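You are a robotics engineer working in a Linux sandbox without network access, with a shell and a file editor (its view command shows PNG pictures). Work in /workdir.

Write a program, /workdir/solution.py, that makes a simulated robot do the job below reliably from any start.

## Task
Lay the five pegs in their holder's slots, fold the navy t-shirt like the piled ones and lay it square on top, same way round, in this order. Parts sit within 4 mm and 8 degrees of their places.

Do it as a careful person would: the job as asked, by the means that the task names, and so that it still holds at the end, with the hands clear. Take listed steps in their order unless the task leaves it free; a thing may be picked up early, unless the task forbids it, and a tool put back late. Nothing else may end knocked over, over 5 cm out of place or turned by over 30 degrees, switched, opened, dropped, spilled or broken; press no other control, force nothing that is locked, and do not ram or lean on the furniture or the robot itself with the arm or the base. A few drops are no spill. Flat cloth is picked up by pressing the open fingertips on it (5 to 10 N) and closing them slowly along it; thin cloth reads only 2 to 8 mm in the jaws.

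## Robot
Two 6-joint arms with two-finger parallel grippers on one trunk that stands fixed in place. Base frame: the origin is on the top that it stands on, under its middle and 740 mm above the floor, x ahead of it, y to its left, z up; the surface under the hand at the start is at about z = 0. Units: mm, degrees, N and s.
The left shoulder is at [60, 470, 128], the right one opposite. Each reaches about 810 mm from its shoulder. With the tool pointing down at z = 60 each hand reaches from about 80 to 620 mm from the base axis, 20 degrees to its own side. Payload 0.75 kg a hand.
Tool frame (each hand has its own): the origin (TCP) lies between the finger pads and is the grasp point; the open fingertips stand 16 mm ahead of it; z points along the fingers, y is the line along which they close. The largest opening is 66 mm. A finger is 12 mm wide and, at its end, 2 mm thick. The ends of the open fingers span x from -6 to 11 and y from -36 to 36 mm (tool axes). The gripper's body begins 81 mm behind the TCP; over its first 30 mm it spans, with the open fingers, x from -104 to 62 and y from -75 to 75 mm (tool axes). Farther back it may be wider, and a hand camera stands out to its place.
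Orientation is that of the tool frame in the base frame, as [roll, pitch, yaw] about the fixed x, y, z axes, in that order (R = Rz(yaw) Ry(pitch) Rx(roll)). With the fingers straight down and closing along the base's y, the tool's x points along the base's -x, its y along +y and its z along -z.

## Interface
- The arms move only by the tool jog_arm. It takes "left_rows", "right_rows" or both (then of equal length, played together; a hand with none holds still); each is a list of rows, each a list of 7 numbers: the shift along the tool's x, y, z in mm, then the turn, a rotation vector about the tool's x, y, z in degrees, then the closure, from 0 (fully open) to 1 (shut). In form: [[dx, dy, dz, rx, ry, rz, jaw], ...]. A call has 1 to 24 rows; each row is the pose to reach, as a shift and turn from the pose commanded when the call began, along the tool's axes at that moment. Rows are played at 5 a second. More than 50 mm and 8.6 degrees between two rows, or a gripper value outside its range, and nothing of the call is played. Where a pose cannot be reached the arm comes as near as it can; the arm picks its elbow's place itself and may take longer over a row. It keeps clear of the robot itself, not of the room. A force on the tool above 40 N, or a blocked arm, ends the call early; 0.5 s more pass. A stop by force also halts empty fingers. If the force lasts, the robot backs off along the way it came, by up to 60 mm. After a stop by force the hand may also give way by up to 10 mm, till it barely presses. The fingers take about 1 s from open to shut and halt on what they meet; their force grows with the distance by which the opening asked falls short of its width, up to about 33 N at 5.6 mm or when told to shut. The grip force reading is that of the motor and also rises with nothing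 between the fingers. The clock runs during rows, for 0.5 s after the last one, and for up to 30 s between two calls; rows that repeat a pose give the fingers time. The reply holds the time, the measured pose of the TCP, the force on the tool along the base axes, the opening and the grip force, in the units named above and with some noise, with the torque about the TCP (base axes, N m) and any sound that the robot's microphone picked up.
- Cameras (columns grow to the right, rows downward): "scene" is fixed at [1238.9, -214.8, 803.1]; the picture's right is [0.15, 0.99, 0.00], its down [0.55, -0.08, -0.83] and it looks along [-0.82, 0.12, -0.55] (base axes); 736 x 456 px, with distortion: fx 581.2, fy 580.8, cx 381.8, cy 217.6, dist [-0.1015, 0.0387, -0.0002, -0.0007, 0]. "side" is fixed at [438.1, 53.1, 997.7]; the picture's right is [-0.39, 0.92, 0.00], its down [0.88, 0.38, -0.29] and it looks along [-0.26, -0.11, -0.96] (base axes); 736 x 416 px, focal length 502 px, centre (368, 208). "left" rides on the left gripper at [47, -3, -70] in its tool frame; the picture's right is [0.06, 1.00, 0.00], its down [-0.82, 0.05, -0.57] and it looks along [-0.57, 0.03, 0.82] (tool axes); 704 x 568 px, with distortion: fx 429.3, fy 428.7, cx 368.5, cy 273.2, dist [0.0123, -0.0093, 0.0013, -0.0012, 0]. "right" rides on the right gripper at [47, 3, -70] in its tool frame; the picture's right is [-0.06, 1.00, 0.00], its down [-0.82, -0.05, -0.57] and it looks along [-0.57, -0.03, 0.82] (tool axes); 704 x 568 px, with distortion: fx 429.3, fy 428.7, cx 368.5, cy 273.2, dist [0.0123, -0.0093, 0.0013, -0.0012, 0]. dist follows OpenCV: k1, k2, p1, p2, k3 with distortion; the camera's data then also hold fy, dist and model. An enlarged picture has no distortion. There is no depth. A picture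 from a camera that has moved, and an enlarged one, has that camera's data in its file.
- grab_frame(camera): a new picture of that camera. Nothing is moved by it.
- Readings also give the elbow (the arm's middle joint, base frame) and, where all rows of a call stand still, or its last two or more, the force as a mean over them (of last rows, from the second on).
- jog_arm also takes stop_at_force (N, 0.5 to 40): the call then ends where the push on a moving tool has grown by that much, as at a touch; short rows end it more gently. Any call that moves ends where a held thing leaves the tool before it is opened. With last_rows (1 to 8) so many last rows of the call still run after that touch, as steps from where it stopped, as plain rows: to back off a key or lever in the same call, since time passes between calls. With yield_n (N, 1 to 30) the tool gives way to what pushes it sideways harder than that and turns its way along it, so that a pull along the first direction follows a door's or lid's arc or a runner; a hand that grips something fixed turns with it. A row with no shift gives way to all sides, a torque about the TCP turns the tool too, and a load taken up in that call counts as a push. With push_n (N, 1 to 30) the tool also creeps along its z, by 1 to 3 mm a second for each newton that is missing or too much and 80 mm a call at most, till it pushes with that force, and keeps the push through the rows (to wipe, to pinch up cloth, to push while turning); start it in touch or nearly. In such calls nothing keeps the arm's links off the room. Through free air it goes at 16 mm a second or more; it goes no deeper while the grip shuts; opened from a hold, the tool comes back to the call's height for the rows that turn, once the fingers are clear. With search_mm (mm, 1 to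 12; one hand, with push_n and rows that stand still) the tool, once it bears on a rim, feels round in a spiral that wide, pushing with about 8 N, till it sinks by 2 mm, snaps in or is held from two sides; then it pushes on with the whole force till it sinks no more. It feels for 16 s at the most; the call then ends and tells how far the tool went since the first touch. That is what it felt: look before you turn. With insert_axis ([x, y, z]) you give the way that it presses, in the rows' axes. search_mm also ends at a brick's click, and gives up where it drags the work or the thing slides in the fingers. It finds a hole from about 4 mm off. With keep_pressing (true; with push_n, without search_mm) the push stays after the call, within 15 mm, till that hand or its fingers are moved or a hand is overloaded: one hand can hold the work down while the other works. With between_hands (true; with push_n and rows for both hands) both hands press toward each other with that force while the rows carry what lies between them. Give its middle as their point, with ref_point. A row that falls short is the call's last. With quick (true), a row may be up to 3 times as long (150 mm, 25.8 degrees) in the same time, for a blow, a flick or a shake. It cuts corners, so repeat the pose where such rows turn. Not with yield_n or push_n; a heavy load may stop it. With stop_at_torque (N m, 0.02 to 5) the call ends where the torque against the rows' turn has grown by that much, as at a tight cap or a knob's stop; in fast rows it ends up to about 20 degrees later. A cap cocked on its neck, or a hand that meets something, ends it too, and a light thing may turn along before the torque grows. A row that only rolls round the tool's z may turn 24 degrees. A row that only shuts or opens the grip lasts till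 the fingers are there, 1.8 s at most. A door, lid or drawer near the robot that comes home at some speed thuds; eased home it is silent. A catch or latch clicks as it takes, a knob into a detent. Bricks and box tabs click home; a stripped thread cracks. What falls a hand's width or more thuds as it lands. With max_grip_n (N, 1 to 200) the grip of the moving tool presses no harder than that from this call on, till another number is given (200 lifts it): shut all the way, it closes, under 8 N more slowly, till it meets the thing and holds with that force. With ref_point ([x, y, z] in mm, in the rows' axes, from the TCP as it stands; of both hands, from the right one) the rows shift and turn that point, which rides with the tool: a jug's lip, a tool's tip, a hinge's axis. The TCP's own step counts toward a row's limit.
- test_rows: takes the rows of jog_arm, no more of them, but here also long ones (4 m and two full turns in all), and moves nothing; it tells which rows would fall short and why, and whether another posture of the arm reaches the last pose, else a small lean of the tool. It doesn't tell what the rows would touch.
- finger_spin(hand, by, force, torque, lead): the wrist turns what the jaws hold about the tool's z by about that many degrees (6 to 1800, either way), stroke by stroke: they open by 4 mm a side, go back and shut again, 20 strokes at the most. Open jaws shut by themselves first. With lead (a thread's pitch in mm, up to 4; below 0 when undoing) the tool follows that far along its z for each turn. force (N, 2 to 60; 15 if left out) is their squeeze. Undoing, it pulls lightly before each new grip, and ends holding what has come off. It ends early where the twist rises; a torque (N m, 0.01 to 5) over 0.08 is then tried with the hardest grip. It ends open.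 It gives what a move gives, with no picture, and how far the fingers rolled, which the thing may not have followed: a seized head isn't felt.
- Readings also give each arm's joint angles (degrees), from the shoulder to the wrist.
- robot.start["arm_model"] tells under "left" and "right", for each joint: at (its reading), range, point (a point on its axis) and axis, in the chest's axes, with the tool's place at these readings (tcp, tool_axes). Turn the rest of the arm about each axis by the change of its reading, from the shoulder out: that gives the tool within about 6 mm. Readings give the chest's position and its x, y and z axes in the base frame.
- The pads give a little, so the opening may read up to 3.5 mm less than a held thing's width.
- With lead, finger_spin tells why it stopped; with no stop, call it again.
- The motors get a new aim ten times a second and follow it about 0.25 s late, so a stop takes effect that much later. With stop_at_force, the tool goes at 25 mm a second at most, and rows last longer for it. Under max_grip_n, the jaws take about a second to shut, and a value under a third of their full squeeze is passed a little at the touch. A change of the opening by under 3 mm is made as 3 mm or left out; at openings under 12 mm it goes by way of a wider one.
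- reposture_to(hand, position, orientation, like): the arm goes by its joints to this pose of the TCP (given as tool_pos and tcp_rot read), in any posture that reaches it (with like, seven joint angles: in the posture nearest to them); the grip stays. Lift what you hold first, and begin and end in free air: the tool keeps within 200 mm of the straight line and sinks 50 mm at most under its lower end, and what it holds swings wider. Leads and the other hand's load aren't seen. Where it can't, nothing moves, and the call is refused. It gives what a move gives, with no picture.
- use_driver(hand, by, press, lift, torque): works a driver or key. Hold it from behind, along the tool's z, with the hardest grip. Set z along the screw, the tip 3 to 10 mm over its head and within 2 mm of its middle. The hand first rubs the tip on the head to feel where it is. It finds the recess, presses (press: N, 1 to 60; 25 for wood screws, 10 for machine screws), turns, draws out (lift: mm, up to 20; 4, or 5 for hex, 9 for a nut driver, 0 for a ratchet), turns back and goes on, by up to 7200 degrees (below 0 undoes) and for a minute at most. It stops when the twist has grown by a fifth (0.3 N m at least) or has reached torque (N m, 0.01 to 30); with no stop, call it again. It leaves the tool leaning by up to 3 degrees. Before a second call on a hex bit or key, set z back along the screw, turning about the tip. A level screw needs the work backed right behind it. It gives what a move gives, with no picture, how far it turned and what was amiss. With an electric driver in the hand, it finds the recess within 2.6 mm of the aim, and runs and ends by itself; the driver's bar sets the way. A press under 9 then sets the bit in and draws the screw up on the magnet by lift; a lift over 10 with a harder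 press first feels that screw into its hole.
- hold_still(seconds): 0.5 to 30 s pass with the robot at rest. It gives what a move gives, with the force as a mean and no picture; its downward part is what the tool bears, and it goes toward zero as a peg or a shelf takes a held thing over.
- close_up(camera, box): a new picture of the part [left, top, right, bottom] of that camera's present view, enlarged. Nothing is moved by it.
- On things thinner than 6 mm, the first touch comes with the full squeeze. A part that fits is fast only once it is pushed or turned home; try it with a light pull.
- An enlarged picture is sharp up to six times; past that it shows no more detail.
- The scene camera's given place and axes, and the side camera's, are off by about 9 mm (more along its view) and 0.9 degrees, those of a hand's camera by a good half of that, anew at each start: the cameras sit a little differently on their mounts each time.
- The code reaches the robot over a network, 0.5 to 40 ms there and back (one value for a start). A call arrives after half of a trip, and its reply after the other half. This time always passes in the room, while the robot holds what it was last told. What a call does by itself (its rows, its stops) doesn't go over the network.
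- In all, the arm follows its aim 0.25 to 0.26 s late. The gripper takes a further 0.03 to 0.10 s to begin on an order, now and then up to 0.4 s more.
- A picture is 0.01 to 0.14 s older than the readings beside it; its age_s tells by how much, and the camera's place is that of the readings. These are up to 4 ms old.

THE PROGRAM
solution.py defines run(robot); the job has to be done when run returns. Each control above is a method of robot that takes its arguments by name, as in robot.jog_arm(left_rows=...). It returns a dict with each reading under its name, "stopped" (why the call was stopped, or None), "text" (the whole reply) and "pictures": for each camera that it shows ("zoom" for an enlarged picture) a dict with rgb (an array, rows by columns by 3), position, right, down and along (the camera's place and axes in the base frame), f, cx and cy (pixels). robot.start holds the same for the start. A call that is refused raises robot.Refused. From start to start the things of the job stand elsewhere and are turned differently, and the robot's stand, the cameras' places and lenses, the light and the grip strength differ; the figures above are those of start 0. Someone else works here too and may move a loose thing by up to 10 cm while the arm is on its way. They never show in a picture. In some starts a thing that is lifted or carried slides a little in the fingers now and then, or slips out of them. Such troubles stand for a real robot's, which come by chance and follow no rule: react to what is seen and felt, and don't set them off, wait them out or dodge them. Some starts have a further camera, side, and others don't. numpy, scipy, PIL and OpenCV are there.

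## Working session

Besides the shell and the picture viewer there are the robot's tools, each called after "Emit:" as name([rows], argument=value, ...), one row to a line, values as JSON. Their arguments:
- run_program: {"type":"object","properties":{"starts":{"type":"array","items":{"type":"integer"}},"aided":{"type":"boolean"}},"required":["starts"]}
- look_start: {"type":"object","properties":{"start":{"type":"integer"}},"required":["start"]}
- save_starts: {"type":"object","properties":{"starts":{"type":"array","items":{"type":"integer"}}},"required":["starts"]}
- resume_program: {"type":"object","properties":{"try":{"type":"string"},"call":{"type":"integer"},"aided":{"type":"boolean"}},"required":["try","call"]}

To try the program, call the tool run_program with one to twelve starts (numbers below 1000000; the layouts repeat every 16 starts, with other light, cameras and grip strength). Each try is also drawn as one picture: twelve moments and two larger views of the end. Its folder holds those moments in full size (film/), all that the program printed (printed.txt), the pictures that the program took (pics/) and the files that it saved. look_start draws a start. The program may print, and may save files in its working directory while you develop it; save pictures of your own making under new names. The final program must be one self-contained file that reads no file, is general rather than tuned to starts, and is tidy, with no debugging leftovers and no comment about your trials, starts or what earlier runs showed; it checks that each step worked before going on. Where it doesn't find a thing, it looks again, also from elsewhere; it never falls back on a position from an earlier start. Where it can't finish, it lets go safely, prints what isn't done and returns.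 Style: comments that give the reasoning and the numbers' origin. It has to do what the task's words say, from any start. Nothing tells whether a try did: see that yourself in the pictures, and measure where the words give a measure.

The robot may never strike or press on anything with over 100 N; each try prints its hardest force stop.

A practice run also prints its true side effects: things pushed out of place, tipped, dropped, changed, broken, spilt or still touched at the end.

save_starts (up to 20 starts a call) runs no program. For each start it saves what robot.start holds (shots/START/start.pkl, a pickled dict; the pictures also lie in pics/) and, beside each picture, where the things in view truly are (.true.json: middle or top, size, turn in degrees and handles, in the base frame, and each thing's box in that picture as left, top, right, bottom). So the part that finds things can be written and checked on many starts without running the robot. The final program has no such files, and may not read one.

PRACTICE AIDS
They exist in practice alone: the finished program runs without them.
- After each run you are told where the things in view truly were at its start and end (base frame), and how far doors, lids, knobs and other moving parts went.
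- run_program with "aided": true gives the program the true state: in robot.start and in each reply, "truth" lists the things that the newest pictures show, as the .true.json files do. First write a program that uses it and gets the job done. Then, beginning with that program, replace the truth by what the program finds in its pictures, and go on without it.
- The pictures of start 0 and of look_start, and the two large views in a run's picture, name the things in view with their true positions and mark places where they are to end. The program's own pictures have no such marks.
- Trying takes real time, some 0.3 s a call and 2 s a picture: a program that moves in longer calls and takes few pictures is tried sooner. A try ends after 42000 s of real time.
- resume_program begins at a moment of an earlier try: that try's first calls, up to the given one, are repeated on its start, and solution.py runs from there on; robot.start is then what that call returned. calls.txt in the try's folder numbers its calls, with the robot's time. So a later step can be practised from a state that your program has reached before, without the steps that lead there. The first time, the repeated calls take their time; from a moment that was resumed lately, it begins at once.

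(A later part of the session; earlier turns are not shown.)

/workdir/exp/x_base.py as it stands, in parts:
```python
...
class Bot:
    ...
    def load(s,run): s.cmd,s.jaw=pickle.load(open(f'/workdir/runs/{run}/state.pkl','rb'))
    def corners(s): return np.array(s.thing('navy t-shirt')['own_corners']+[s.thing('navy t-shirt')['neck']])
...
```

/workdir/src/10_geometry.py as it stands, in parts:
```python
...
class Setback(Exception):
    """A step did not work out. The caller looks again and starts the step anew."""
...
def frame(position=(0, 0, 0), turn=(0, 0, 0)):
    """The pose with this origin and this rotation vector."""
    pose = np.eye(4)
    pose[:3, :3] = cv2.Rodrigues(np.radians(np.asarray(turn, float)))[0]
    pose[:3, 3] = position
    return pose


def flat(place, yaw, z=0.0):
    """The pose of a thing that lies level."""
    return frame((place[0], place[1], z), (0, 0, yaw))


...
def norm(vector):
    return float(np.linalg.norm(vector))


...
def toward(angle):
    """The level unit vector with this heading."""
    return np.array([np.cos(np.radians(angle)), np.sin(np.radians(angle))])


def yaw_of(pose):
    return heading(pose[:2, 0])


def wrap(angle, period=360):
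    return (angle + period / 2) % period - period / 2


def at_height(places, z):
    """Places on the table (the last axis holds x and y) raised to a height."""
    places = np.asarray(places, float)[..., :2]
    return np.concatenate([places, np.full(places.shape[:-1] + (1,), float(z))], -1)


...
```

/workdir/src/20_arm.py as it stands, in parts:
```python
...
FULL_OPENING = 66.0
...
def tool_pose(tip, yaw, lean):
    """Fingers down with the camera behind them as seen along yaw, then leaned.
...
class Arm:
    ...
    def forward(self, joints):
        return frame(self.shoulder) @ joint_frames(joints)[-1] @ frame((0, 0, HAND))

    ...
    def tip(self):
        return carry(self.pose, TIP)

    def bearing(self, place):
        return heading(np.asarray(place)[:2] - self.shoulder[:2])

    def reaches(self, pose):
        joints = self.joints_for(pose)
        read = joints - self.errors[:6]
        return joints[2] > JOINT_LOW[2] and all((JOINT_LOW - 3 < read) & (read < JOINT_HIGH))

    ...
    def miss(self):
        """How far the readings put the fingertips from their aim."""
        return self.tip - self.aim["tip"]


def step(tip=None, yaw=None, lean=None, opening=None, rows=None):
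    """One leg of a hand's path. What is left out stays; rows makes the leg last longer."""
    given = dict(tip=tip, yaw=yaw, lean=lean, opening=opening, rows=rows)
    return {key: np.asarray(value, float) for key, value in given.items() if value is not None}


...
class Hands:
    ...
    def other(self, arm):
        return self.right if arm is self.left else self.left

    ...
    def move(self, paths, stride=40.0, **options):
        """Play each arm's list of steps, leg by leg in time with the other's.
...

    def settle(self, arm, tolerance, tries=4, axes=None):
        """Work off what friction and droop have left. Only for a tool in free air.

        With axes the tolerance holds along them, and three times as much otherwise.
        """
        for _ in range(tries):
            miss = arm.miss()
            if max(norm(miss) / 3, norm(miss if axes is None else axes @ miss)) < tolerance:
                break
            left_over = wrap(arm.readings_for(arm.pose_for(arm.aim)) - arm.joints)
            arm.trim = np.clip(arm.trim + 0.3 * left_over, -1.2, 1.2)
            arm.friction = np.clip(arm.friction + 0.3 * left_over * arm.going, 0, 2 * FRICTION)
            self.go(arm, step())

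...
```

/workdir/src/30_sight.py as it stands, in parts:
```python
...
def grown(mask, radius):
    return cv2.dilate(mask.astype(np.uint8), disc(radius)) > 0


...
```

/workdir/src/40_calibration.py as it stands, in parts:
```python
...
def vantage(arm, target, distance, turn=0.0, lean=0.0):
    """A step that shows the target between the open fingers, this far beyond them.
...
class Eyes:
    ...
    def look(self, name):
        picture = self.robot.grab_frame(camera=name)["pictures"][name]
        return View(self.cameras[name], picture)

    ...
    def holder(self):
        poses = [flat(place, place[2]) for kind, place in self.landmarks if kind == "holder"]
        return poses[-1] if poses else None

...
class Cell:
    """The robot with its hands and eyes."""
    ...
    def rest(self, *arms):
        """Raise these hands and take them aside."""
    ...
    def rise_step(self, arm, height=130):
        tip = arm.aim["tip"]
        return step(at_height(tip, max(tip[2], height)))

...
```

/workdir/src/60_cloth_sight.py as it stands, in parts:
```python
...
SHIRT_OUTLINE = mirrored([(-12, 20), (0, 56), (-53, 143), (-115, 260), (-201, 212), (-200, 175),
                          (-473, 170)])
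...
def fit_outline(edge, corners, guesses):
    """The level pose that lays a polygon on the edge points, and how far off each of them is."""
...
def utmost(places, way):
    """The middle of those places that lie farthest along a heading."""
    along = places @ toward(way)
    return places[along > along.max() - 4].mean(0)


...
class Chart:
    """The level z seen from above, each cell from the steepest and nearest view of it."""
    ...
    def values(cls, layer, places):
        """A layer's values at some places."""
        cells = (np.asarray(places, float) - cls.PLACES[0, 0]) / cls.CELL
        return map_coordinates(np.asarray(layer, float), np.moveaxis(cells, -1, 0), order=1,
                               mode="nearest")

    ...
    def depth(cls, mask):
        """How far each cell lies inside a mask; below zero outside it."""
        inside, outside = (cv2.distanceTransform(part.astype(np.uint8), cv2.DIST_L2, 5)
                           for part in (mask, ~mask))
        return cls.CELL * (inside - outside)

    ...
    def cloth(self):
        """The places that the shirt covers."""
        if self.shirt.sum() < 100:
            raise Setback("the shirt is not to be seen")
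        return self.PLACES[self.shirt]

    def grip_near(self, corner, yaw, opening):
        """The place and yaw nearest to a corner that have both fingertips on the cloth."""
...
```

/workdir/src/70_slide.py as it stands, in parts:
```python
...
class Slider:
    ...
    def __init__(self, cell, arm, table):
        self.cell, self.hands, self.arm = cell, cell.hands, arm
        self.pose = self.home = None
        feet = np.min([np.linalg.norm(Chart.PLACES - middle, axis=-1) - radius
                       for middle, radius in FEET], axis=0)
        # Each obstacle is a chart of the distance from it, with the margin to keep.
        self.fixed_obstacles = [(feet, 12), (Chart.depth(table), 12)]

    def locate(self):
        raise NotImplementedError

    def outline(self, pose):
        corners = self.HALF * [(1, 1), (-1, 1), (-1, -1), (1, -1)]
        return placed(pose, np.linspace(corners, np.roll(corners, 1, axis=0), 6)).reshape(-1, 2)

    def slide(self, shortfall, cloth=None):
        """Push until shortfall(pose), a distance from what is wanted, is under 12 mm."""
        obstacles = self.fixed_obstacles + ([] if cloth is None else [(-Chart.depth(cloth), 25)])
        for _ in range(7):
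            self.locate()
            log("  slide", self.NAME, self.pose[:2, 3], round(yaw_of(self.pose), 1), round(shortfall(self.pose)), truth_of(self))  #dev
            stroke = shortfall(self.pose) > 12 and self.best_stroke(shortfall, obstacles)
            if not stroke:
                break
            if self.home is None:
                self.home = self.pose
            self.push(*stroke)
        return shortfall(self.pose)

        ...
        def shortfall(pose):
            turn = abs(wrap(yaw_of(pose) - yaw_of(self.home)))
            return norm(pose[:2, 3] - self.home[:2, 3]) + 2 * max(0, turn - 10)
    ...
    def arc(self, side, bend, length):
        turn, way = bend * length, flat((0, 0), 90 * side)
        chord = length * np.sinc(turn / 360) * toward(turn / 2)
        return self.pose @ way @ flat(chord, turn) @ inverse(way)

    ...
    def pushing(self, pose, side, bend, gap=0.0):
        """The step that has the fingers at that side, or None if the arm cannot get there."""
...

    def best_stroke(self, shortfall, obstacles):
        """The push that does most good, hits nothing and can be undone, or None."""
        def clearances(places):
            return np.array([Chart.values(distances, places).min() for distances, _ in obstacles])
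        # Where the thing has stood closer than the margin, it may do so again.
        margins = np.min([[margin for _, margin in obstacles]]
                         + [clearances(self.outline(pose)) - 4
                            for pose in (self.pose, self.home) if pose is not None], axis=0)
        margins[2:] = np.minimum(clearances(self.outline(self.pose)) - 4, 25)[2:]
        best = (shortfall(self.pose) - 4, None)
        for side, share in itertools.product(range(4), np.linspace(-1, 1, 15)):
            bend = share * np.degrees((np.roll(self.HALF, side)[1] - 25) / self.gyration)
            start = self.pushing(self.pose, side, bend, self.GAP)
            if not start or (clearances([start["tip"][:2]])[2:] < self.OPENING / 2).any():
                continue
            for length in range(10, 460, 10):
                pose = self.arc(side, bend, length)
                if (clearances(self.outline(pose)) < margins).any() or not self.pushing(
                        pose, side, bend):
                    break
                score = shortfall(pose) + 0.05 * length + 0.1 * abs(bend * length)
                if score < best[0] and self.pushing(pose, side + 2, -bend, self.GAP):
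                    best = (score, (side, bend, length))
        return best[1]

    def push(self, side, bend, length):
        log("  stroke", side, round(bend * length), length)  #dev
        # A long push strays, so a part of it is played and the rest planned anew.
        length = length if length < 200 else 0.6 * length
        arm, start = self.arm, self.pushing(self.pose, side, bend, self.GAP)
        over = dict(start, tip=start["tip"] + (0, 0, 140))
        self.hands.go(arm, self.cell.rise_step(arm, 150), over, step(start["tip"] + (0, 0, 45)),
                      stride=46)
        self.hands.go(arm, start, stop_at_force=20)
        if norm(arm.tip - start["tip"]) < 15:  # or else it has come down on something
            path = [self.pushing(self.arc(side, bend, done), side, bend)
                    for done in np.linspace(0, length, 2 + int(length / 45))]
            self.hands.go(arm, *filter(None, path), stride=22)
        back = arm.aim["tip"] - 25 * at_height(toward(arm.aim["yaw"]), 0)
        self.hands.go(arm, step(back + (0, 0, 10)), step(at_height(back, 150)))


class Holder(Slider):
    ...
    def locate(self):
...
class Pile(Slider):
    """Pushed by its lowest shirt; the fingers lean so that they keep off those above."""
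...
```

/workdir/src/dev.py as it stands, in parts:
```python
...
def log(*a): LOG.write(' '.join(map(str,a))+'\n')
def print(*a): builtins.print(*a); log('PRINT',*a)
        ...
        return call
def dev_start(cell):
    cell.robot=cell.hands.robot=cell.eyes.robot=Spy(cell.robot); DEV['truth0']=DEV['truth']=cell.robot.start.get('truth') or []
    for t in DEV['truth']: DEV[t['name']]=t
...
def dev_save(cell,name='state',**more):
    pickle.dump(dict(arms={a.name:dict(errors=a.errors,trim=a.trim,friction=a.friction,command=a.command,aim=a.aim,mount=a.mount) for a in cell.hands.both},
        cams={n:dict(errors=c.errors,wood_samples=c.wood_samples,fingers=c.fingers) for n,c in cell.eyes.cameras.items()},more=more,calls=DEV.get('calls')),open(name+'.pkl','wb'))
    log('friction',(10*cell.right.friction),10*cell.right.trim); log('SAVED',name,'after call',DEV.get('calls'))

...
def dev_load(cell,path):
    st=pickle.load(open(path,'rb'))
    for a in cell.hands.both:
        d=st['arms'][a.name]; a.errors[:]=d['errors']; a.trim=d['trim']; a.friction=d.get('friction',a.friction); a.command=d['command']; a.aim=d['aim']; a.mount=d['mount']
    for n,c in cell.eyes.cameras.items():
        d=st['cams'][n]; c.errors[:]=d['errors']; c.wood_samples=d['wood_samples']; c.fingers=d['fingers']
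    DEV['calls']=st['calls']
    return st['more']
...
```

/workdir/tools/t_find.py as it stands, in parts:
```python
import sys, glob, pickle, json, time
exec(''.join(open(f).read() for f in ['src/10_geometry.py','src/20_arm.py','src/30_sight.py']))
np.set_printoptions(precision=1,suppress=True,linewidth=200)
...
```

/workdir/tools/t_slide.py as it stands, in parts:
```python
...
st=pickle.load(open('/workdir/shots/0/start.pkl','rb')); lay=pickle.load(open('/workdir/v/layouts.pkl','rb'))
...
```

View /workdir/v/m.png

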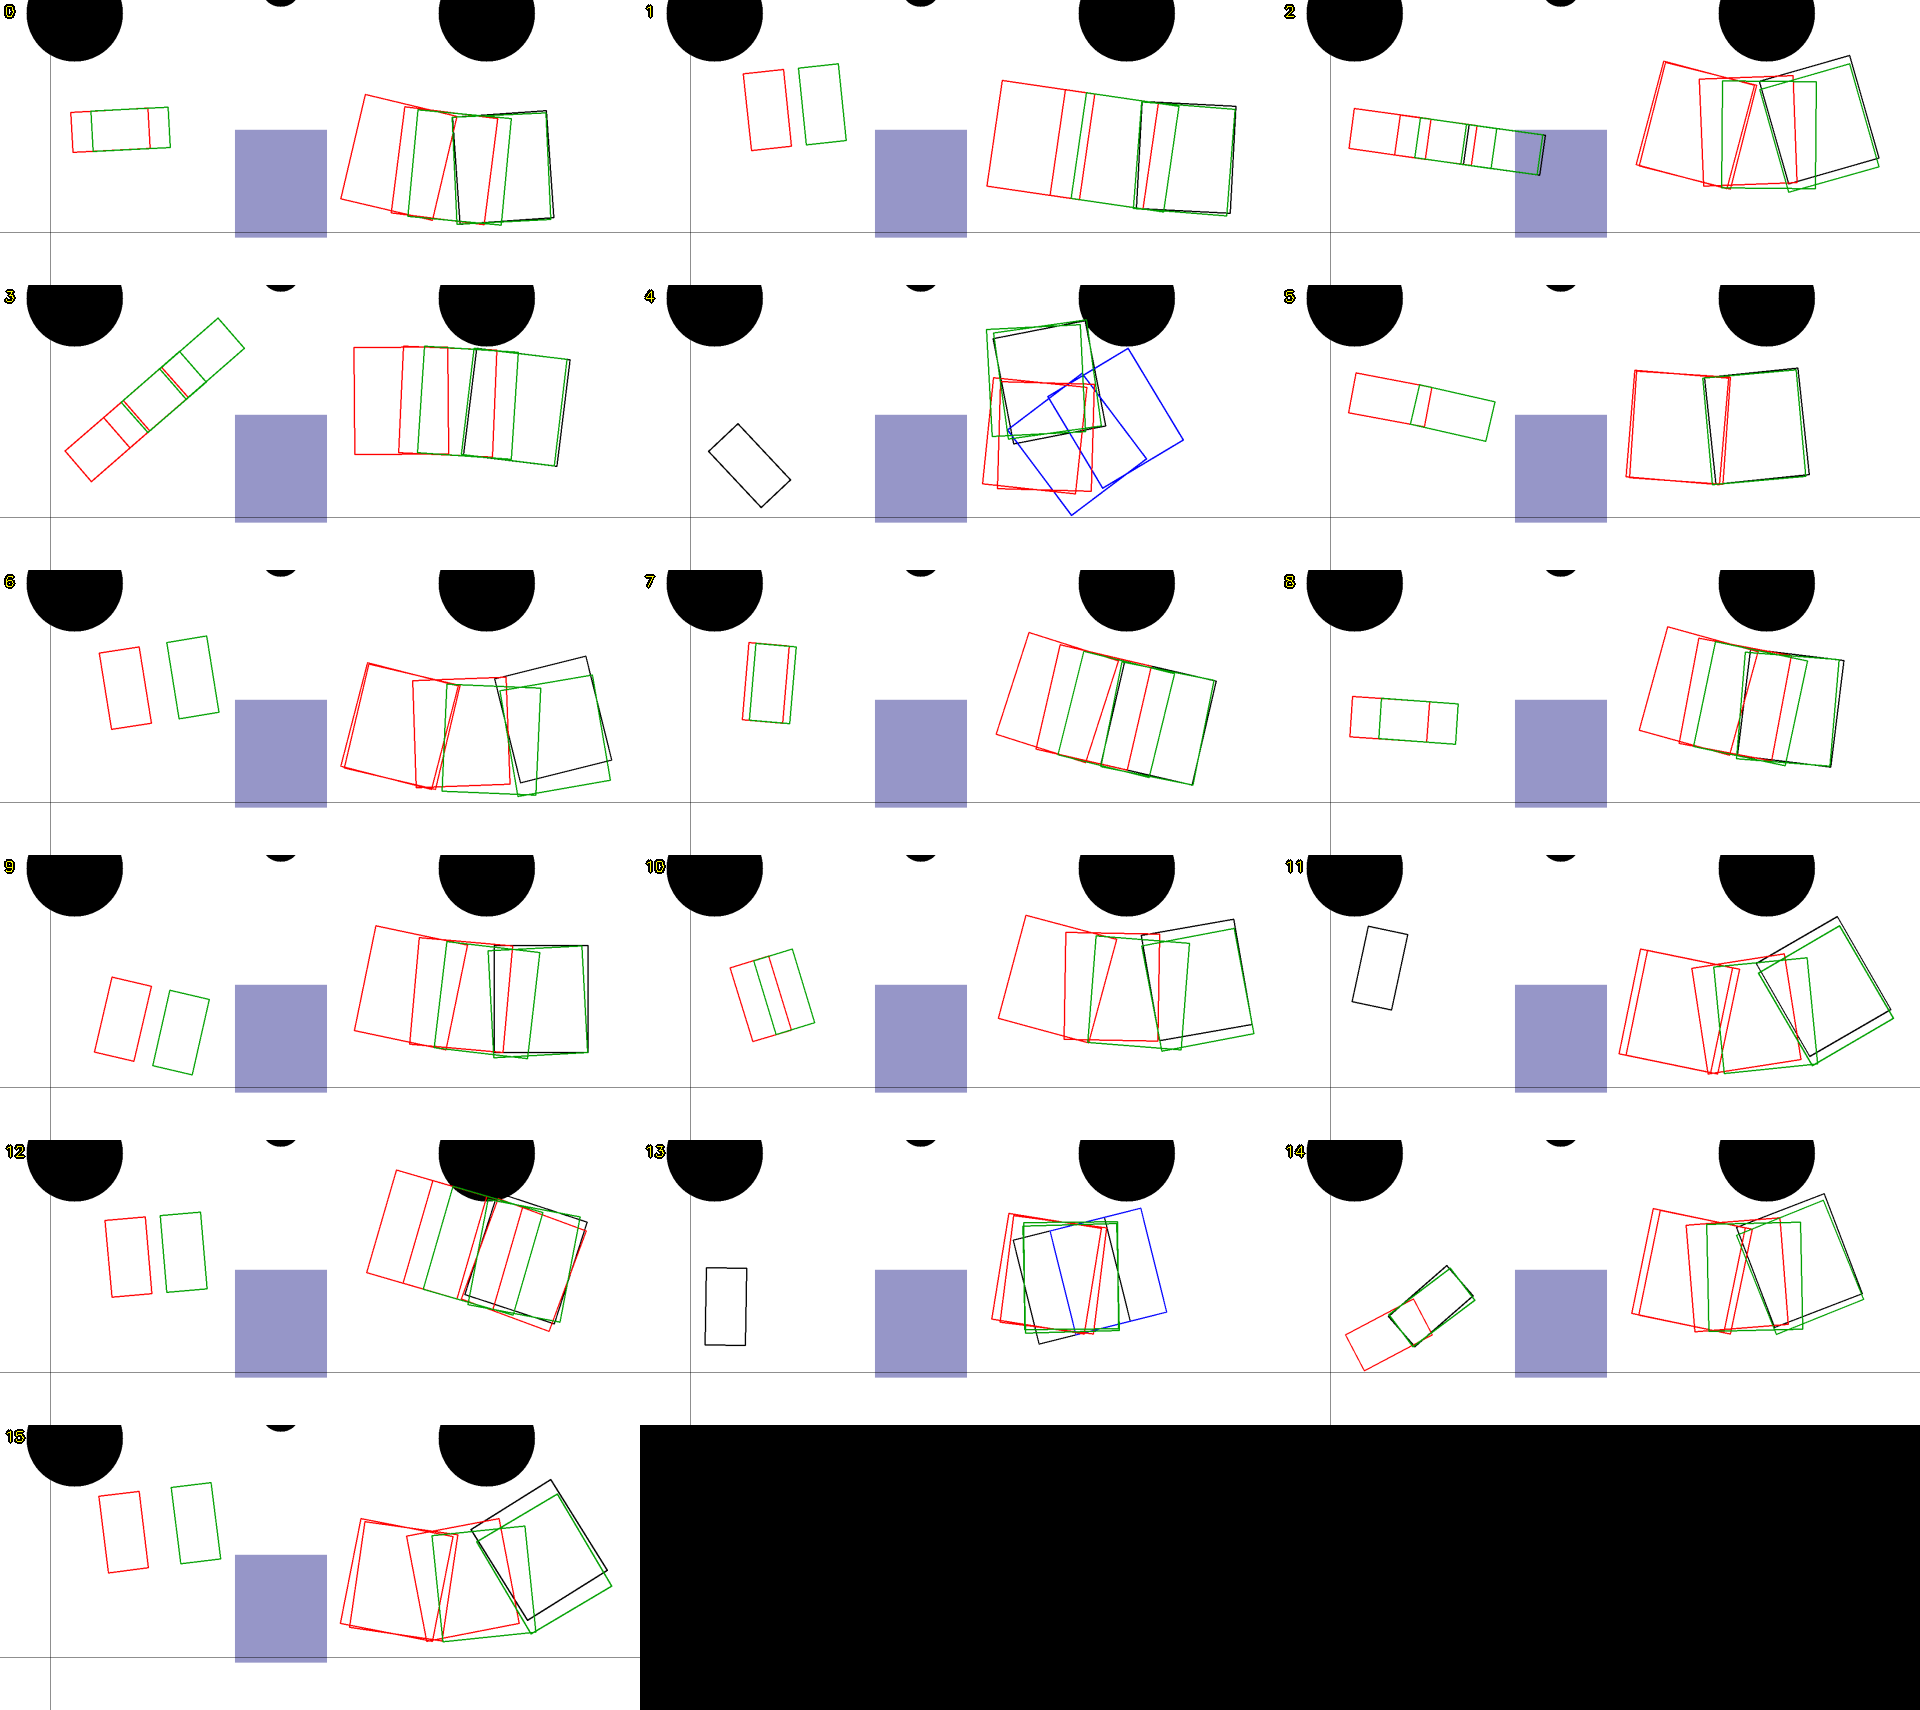

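```bash
cd /workdir && python3 - <<'E'
p='src/70_slide.py'; s=open(p).read()
s=s.replace('''    def slide(self, shortfall, cloth=None):
        """Push until shortfall(pose), a distance from what is wanted, is under 12 mm."""
        obstacles = self.fixed_obstacles + ([] if cloth is None else [(-Chart.depth(cloth), 25)])
''','''    def slide(self, shortfall, cloth=None):
        """Push until shortfall(pose), a distance from what is wanted, is under 12 mm.

        cloth is a mask to keep off; it is given on the way out, and not on the way back.
        """
''')
s=s.replace("self.best_stroke(shortfall, obstacles)\n","self.best_stroke(shortfall, cloth)\n")
a=s.index('    def best_stroke'); b=s.index('    def push(self')
s=s[:a]+'''    def best_stroke(self, shortfall, cloth):
        """The push that does most good and hits nothing, as (side, bend, length), or None."""
        spare = self.room if cloth is None else np.minimum(self.room, -Chart.depth(cloth) - 25)
        # Where the thing stands or has stood in a margin, it may go on doing so.
        least = min(0, *(Chart.values(spare, self.outline(pose)).min() - 1
                         for pose in (self.pose, self.home if cloth is None else self.pose)))
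        best = (shortfall(self.pose) - 4, None)
        for side, share in itertools.product(range(4), np.linspace(-1, 1, 15)):
            bend = share * np.degrees((np.roll(self.HALF, side)[1] - 25) / self.gyration)
            start = self.pushing(self.pose, side, bend, self.GAP)
            if not start or (cloth is not None
                             and Chart.values(grown(cloth, 18), [start["tip"][:2]]).any()):
                continue
            for length in range(10, 460, 10):
                pose = self.arc(side, bend, length)
                if (Chart.values(spare, self.outline(pose)).min() < least
                        or not self.pushing(pose, side, bend)):
                    break
                score = shortfall(pose) + 0.05 * length + 0.1 * abs(bend * length)
                # On the way out, only what the hand can undo from the other side will do.
                if score < best[0] and (cloth is None
                                        or self.pushing(pose, side + 2, -bend, self.GAP)):
                    best = (score, (side, bend, length))
        return best[1]

'''+s[b:]
s=s.replace('''        # Each obstacle is a chart of the distance from it, with the margin to keep.
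        self.fixed_obstacles = [(feet, 12), (Chart.depth(table), 12)]
''','''        self.room = np.minimum(feet, Chart.depth(table)) - 12  # what each cell has to spare
''')
open(p,'w').write(s)
p='src/20_arm.py'; s=open(p).read()
s=s.replace('''    def settle(self, arm''','''    def press(self, paths, force):
        """Play the steps while the tools push along themselves with this force."""
        self.move(paths, push_n=force)
        for arm in paths:  # the robot has moved its command by itself, to near the reading
            arm.command = arm.forward(arm.joints)
            arm.aim = dict(arm.aim, tip=arm.tip)

    def settle(self, arm''')
open(p,'w').write(s)
E
python3 tools/t_slide.py 0.7; python3 tools/t_slide.py 1.0 | grep -c "True.*True"
cat > src/80_shirt.py <<'E'
# --------------------------------------------------------------------- shirt

def cloth_grip(arm, place, yaw, opening, lean=24, z=0.0):
    """The step for a pinch. Leaning fingers raise a thicker ridge than upright ones."""
    for angle in sorted(range(-20, 52, 2), key=lambda angle: abs(angle - lean)):
        if all(arm.reaches(tool_pose(at_height(place, z + above), yaw, angle * toward(yaw)))
               for above in (-8, 40)):
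            return step(at_height(place, z), yaw, angle * toward(yaw), opening)
    raise Setback(f"the {arm.name} hand cannot reach the shirt")


def arch(start, end, height, z_end, legs=6):
    """Steps along a half ellipse between two places, which turns a flap of cloth over."""
    turns = np.linspace(0, np.pi, legs + 1)[1:]
    return [step(at_height(start[:2] + (end[:2] - start[:2]) * (1 - np.cos(turn)) / 2,
                           max(height * np.sin(turn), z_end))) for turn in turns]


class ClothHands:
    """Pinching, carrying and letting go of cloth."""

    def __init__(self, cell):
        self.cell, self.hands, self.eyes = cell, cell.hands, cell.eyes

    def look_from(self, steps, z=4.0):
        """A chart from these hands' cameras; the scene camera fills in what they miss."""
        self.hands.move({arm: [self.cell.rise_step(arm, 90), pose_step, step(rows=2)]
                         for arm, pose_step in steps.items()}, stride=46)
        return Chart([self.eyes.look(name) for name in [arm.name for arm in steps] + ["scene"]], z)

    def survey(self):
        """The middle of the table, each side edge of the shirt from the hand that faces it."""
        return self.look_from({arm: step((335, arm.side * 225, 360), -90 * arm.side, (0, 0),
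                                         FULL_OPENING) for arm in self.hands.both})

    def pinch(self, grips, least=1.5):
        """Press the open fingertips on the cloth and close them; True once all hold some.

        One layer reads 2 mm in the jaws, and less than that slips out.
        """
        high = 60
        for _ in range(3):
            def above(height):
                return {arm: dict(grip, tip=grip["tip"] + (0, 0, height))
                        for arm, grip in grips.items()}
            self.hands.move({arm: [self.cell.rise_step(arm, high), above(high)[arm], above(16)[arm]]
                             for arm in grips}, stride=46)
            self.hands.move({arm: [pose_step] for arm, pose_step in above(7).items()})
            # Closing by 10 mm a row is slow enough to gather the cloth.
            rows = np.ceil((max(grip["opening"] for grip in grips.values()) - 16) / 10.5)
            self.hands.press({arm: [step(rows=2), step(opening=16, rows=rows), step(opening=0)]
                              for arm in grips}, 7)
            if any(arm.aim["opening"] > 1 for arm in grips):  # the call was cut short
                self.hands.move({arm: [step(opening=0, rows=2)] for arm in grips})
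            log("  pinch", [(arm.name, arm.width, arm.tip, arm.tip[:2] - grip["tip"][:2], round(norm(grip["lean"]))) for arm, grip in grips.items()])  #dev
            grips = {arm: dict(grip, opening=min(grip["opening"] + 6, 60))
                     for arm, grip in grips.items() if arm.width < least}
            if not grips:
                return True
            self.hands.move({arm: [step(arm.aim["tip"] + (0, 0, 6), opening=grip["opening"], rows=3)]
                             for arm, grip in grips.items()})
            high = 30
        return False

    def take_corners(self, corners):
        """Pinch corners, given for each hand as (rough place, its heading, the hand's yaw).

        Returns how far from its corner each hand holds the cloth.
        """
        bites = {}
        for _ in range(5):
            chart = self.look_from({arm: self.over_corner(arm, place, yaw)
                                    for arm, (place, _, yaw) in corners.items()})
            grips = {}
            for arm, (place, way, yaw) in corners.items():
                found = utmost(chart.cloth(), way)
                log("  corner", arm.name, place, found, truth_shirt())  #dev
                if norm(found - place) < 60:  # or else it is looked at again from nearer
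                    grips[arm] = cloth_grip(arm, *chart.grip_near(found, yaw, 46), 46)
                corners[arm] = (found, way, yaw)
            if len(grips) == len(corners):
                self.pinch(grips)
                bites.update({arm: norm(arm.tip[:2] - corners.pop(arm)[0])
                              for arm in grips if self.holds(arm)})
            if not corners:
                return bites
        raise Setback("a corner of the shirt cannot be picked up")

    def over_corner(self, arm, place, yaw):
        target = place + 25 * toward(yaw)
        for distance in (170, 230, 300):
            pose_step = vantage(arm, target, distance, wrap(yaw - arm.bearing(target)))
            if pose_step:
                return pose_step
        return step(at_height(place, 170), yaw, (0, 0), FULL_OPENING)

    def holds(self, arm):
        return arm.aim["opening"] < 1 and arm.width > 0.6

    def carry(self, paths, stride=40.0):
        """Move with the cloth, and make sure that it comes along."""
        if not (self.hands.move(paths, stride) and all(map(self.holds, paths))):
            raise Setback("the shirt slipped out of the fingers")

    def lay(self, paths, stride=40.0):
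        """The same for a path that ends on the table, where a slip does no harm."""
        if not self.hands.move(paths, stride) and any(
                norm(arm.tip - path[-1]["tip"]) > 60 for arm, path in paths.items()):
            raise Setback("the shirt slipped out of the fingers")

    def release(self, *arms, sweep=(0, 0, 0)):
        """Open the fingers, brush the pinched ridge over by sweep, and rise."""
        self.hands.move({arm: [step(opening=30 if any(sweep) else 44, rows=3),
                               step(arm.aim["tip"] + sweep, rows=3 if any(sweep) else 1),
                               step(arm.aim["tip"] + sweep + (0, 0, 70))] for arm in arms})

    def abreast(self, pose, span, *legs):
        """Paths for both hands, facing each other across a pose's x axis.

        Each leg is (x, z) in that pose, and how far the fingers lean toward each other.
        """
        return {arm: [step(carry(pose, (x, arm.side * span / 2, z)), yaw_of(pose) - 90 * arm.side,
                           -arm.side * lean * pose[:2, 1]) for x, z, lean in legs]
                for arm in self.hands.both}


class ShirtJob:
    """Spreads the shirt face down midway between the arms, folds it and stacks it.

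    Cloth keeps its shape only between two hands, and the pile lies where only the left
    one reaches. So the pile is slid nearer for the stacking, and slid back afterwards.
    """

    HEM_X = 95.0  # the hem then clears the pole's foot, and the collar is still on the table
    HALF_WIDTH, LENGTH = 102.0, 238.0  # of a piled shirt
    CLEAR = 297.0  # a sleeve reaches 260 mm from the middle

    def __init__(self, cell, holder_pose):
        self.cell, self.hands, self.cloth = cell, cell.hands, ClothHands(cell)
        self.left, self.right = cell.left, cell.right
        self.chart = self.cloth.survey()
        table = self.chart.table()
        self.front = Chart.PLACES[table & (np.abs(Chart.PLACES[..., 1]) < 100)][:, 0].max()
        table |= (Chart.PLACES[..., 0] < self.front) & (Chart.PLACES[..., 1] > 0)
        self.pile = Pile(cell, table)
        self.holder = None if holder_pose is None else Holder(cell, table, holder_pose)
        self.frame = None  # of the spread shirt, as for SHIRT_OUTLINE

    # ---- spreading

    def make_room(self):
        if self.holder:
            self.cell.rest(self.left)
            self.holder.slide(lambda pose: max(0, self.holder.outline(pose)[:, 1].max() + self.CLEAR),
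                              self.chart.shirt)
        self.pile.locate()
        self.cell.rest(self.left)

    def trail(self, way):
        """Hang the shirt from one corner and trail it down; the lowest corner ends up in front."""
        right = self.right
        corner = utmost(self.chart.cloth(), way)
        bite = self.cloth.take_corners({right: (corner, way, way + 180)})[right]
        # It hangs 530 mm long. A slanting descent keeps its end from curling under.
        self.cloth.carry({right: [step(at_height(right.tip, 120)), step((330, 60, 350), 60),
                                  step((330, 60, 600)), step((330, 115, 600)), step(rows=5),
                                  step((330, -325, 350), lean=(0, 50))]}, stride=46)

        def in_the_way(pose):
            return max(0, self.CLEAR - self.pile.outline(pose)[:, 1].min())
        if in_the_way(self.pile.pose) > 12:
            self.pile.slide(in_the_way, Chart([self.cell.eyes.look("scene")]).shirt)
        return bite

    def lay_diagonal(self):
        """Stretch the shirt from sleeve to far hem corner and lay it toward the robot.

        The other sleeve then lies farthest out. Returns the left hand's bite.
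        """
        left, right = self.left, self.right
        bite = self.cloth.take_corners({left: (np.array([330.0, 0]), 90, -90)})[left]
        # The trailing cloth sags, so it is at least this long between the hands.
        span = min(norm(left.tip - right.tip) + 20, 490)
        paths = self.cloth.abreast(np.eye(4), span, (480, 380, 40), (480, 380, 40), (170, 50, 30))
        paths[left][1]["rows"] = 3
        self.cloth.carry({left: [step((380, 50, 200))] + paths[left],
                          right: [step((400, -280, 380))] + paths[right]}, stride=43)
        return bite

    def lay_by_sleeves(self, bites):
        """Hang the shirt square from both sleeves and lay it away from the robot."""
        # More of the cloth lies toward the hand that has the sleeve.
        middle = Chart([self.cell.eyes.look("scene")]).cloth().mean(0)
        log("  middle", middle)  #dev
        hem_hand = self.left if middle[1] < 15 else self.right
        side = hem_hand.side
        self.cloth.release(hem_hand)
        bites.update(self.cloth.take_corners(
            {hem_hand: (np.array([480.0, 70 * side]), 35 * side, -115 * side)}))
        span = np.clip(522 - sum(bites.values()), 430, 480)  # 528 from cuff to cuff
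        log("  span", span, bites.values())  #dev
        # The hem hangs 380 mm lower. The collar falls forward, over the table's edge.
        paths = self.cloth.abreast(np.eye(4), span, (300, 420, 30), (250, 400, 30), (250, 400, 30))
        paths[self.left][2]["rows"] = 5
        self.cloth.carry({arm: [step(arm.tip + ((-30, 50 * side, 150) if arm is hem_hand
                                                else (30, 0, 150)))] + path
                          for arm, path in paths.items()}, stride=46)
        dev_snap("scene")  #dev
        end = self.front - 45
        self.cloth.lay(self.cloth.abreast(np.eye(4), span, (190, 370, 30), (240, 330, 30),
                                          (end, 130, 30), (end, 25, 30)))
        self.cloth.release(*self.hands.both)

    def draw_flat(self):
        """Draw the shirt by its hem toward the robot, which pulls the collar up flat."""
        bites = self.cloth.take_corners({arm: (np.array([230.0, 165 * arm.side]), 135 * arm.side,
                                               -90 * arm.side) for arm in self.hands.both})
        log("  bites", bites.values())  #dev
        start, end = (self.left.tip[0] + self.right.tip[0]) / 2, self.HEM_X + 32
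        span = norm(self.left.tip - self.right.tip) + 6
        self.cloth.lay(self.cloth.abreast(np.eye(4), span, (start - 8, 70, 24),
                                          ((start + end) / 2 + 10, 130, 24), (end + 3, 60, 24),
                                          (end, 12, 24)), stride=30)
        self.cloth.release(*self.hands.both)

    def find_flat_shirt(self):
        """True if the shirt's outline shows that it lies flat, collar away from the robot."""
        chart = self.chart = self.cloth.survey()
        edge = chart.edge(chart.shirt, chart.known)
        guess = flat(chart.cloth().mean(0) + (225, 0), 0)
        self.frame, misses = fit_outline(edge, SHIRT_OUTLINE, [guess])
        log("FLAT", self.frame[:2, 3], round(yaw_of(self.frame), 1), np.percentile(misses, [50, 80, 95, 100]), truth_shirt())  #dev
        return np.percentile(misses, 80) < 14

    def spread(self):
        bites = {self.right: self.trail(-90)}
        bites[self.left] = self.lay_diagonal()
        self.lay_by_sleeves(bites)
        self.draw_flat()
        return self.find_flat_shirt()


E
cat >> src/dev.py <<'E'
def truth_shirt():
    t=DEV.get('navy t-shirt')
    return f"TRUE {np.array(t['own_corners']).astype(int).tolist()} {[int(v) for v in t['neck']]} {t['lies_open']} top {t['top_z']}" if t and 'own_corners' in t else ''
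def dev_snap(*names):
    for n in names:
        try: DEV['cell'].robot.grab_frame(camera=n)
        except DEV['cell'].robot.Refused: pass
class Fake:
    def __init__(s,robot):
        s._r=robot; st=dict(robot.start)
        if len(st.get('pictures') or {})<3: st['pictures']=pickle.load(open('/workdir/shots/0/start.pkl','rb'))['pictures']
        s.start=st
    def __getattr__(s,k): return getattr(s._r,k)
def job_save(job,name):
    sl=lambda s:s and {k:v for k,v in s.__dict__.items() if k in('pose','home','room','covered')}
    dev_save(job.cell,name,job={k:v for k,v in job.__dict__.items() if k not in('cell','hands','cloth','left','right','pile','holder','chart')},pile=sl(job.pile),slider=sl(job.holder),chart={k:v for k,v in job.chart.__dict__.items()})
def job_load(robot,state):
    cell=Cell(Fake(robot)); dev_start(cell); m=dev_load(cell,f'/workdir/runs/{state}.pkl')
    if 'job' not in m: return ShirtJob(cell,m['holder'])
    job=ShirtJob.__new__(ShirtJob); job.__dict__.update(m['job'],cell=cell,hands=cell.hands,cloth=ClothHands(cell),left=cell.left,right=cell.right)
    job.chart=Chart.__new__(Chart); job.chart.__dict__.update(m['chart']); T=np.ones(Chart.PLACES.shape[:2],bool)
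    job.pile=Pile(cell,T); job.pile.__dict__.update(m['pile']); job.holder=Holder(cell,T,None); job.holder.__dict__.update(m['slider'])
    return job
E
sed -i 's/^def dev_start(cell):/def dev_start(cell):\n    DEV["cell"]=cell/' src/dev.py
cat > exp/f1.py <<'E'
def run(robot):
    job=job_load(robot,'012_start1/state')
    try:
        log('front',job.front); job.make_room(); job_save(job,'room')
        bites={job.right:job.trail(-90)}; dev_snap('scene')
        bites[job.left]=job.lay_diagonal()
        job.lay_by_sleeves(bites); job.draw_flat(); job.find_flat_shirt(); job_save(job,'flat')
    except Setback as e: print('SETBACK',e)
E
python3 tools/build.py exp/f1.py; grep SAVED runs/012_start1/log.txt
```

```text
0 [1 0 50] 0 [3 0 50] True | 0 [3 -28 230] [3 -9 110] 10 ([389.0, 270.0], -13) [1 19 240] [1 12 100] True (5, -1) 1.4
1 [2 0 130] 3 [0 0 130] True | 0 [3 -13 320] [3 0 150] 3 ([349.0, 275.0], -8) [1 0 330] [1 6 140] True (6, -1) 1.8
2 [3 0 270] [3 0 110] 1 [1 0 260] [1 0 110] True | 0 [3 -34 280] [3 -24 120] [3 -2 10] 5 ([315.0, 308.0], -15) [1 35 290] [1 24 120] [2 2 20] True (6, 1) 3.0
3 [1 0 290] [1 0 120] 0 [3 0 290] [3 0 120] True | 0 [3 0 240] [3 -4 90] [3 0 10] 17 ([279.0, 309.0], -9) [1 0 230] [1 8 100] True (4, 3) 2.3
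4 1 True | [0 45 190] [1 -8 100] 5 [3 -53 190] [3 -5 30] [3 1 10] 22 ([412.0, 245.0], -3) [1 6 50] False (161, -10) 1.8
5 [1 3 150] 3 [3 -3 150] True | 0 [3 -14 180] [3 -2 10] 5 ([355.0, 266.0], -5) [1 14 180] True (6, -1) 1.5
6 [0 0 160] 2 [2 0 160] True | 0 [3 -29 360] [3 -23 140] [3 -3 10] 7 ([386.0, 272.0], -14) [1 29 360] [1 18 150] False (37, -4) 1.9
7 [2 0 20] 0 [0 0 20] True | 0 [3 0 260] [3 -7 90] 7 ([321.0, 312.0], -18) [1 10 240] [1 4 100] True (3, 2) 1.4
8 [1 0 70] 0 [3 0 70] True | 0 [3 -9 220] [3 -7 90] 7 ([306.0, 315.0], -15) [1 8 210] [1 11 90] True (7, 2) 1.6
9 [2 0 140] 2 [0 0 140] True | 0 [3 -12 310] [3 -10 120] 9 ([333.0, 298.0], -12) [1 12 300] [1 14 120] True (10, 3) 1.8
10 [0 0 60] 2 [2 0 60] True | 0 [3 -27 330] [3 -21 130] 8 ([313.0, 312.0], -15) [1 26 320] [1 23 140] [2 0 20] True (7, 1) 1.7
11 0 True | 0 [3 -51 320] [3 -30 150] [3 0 20] 5 ([385.0, 263.0], -12) [1 42 350] [1 36 150] True (22, 0) 1.3
12 [2 0 130] 4 [0 0 130] True | 0 [0 -4 20] 227 ([315.0, 555.0], -20) [2 -5 20] True (1, -5) 1.4
13 0 True | [1 0 90] 2 [3 -31 130] [3 -3 20] 6 ([335.0, 288.0], -9) [1 14 60] [0 2 10] True (6, -13) 1.3
14 [3 -20 120] 5 [1 14 120] True | 0 [3 -40 250] [3 -24 100] [3 0 20] 2 ([328.0, 292.0], -12) [1 31 260] [1 31 110] True (16, 1) 2.0
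15 [2 0 170] 0 [0 0 170] True | 0 [3 -51 320] [3 -28 140] [3 -5 20] 7 ([384.0, 265.0], -11) [1 41 340] [1 36 150] True (34, -1) 2.0
16
2019 lines
SAVED state after call 203
```

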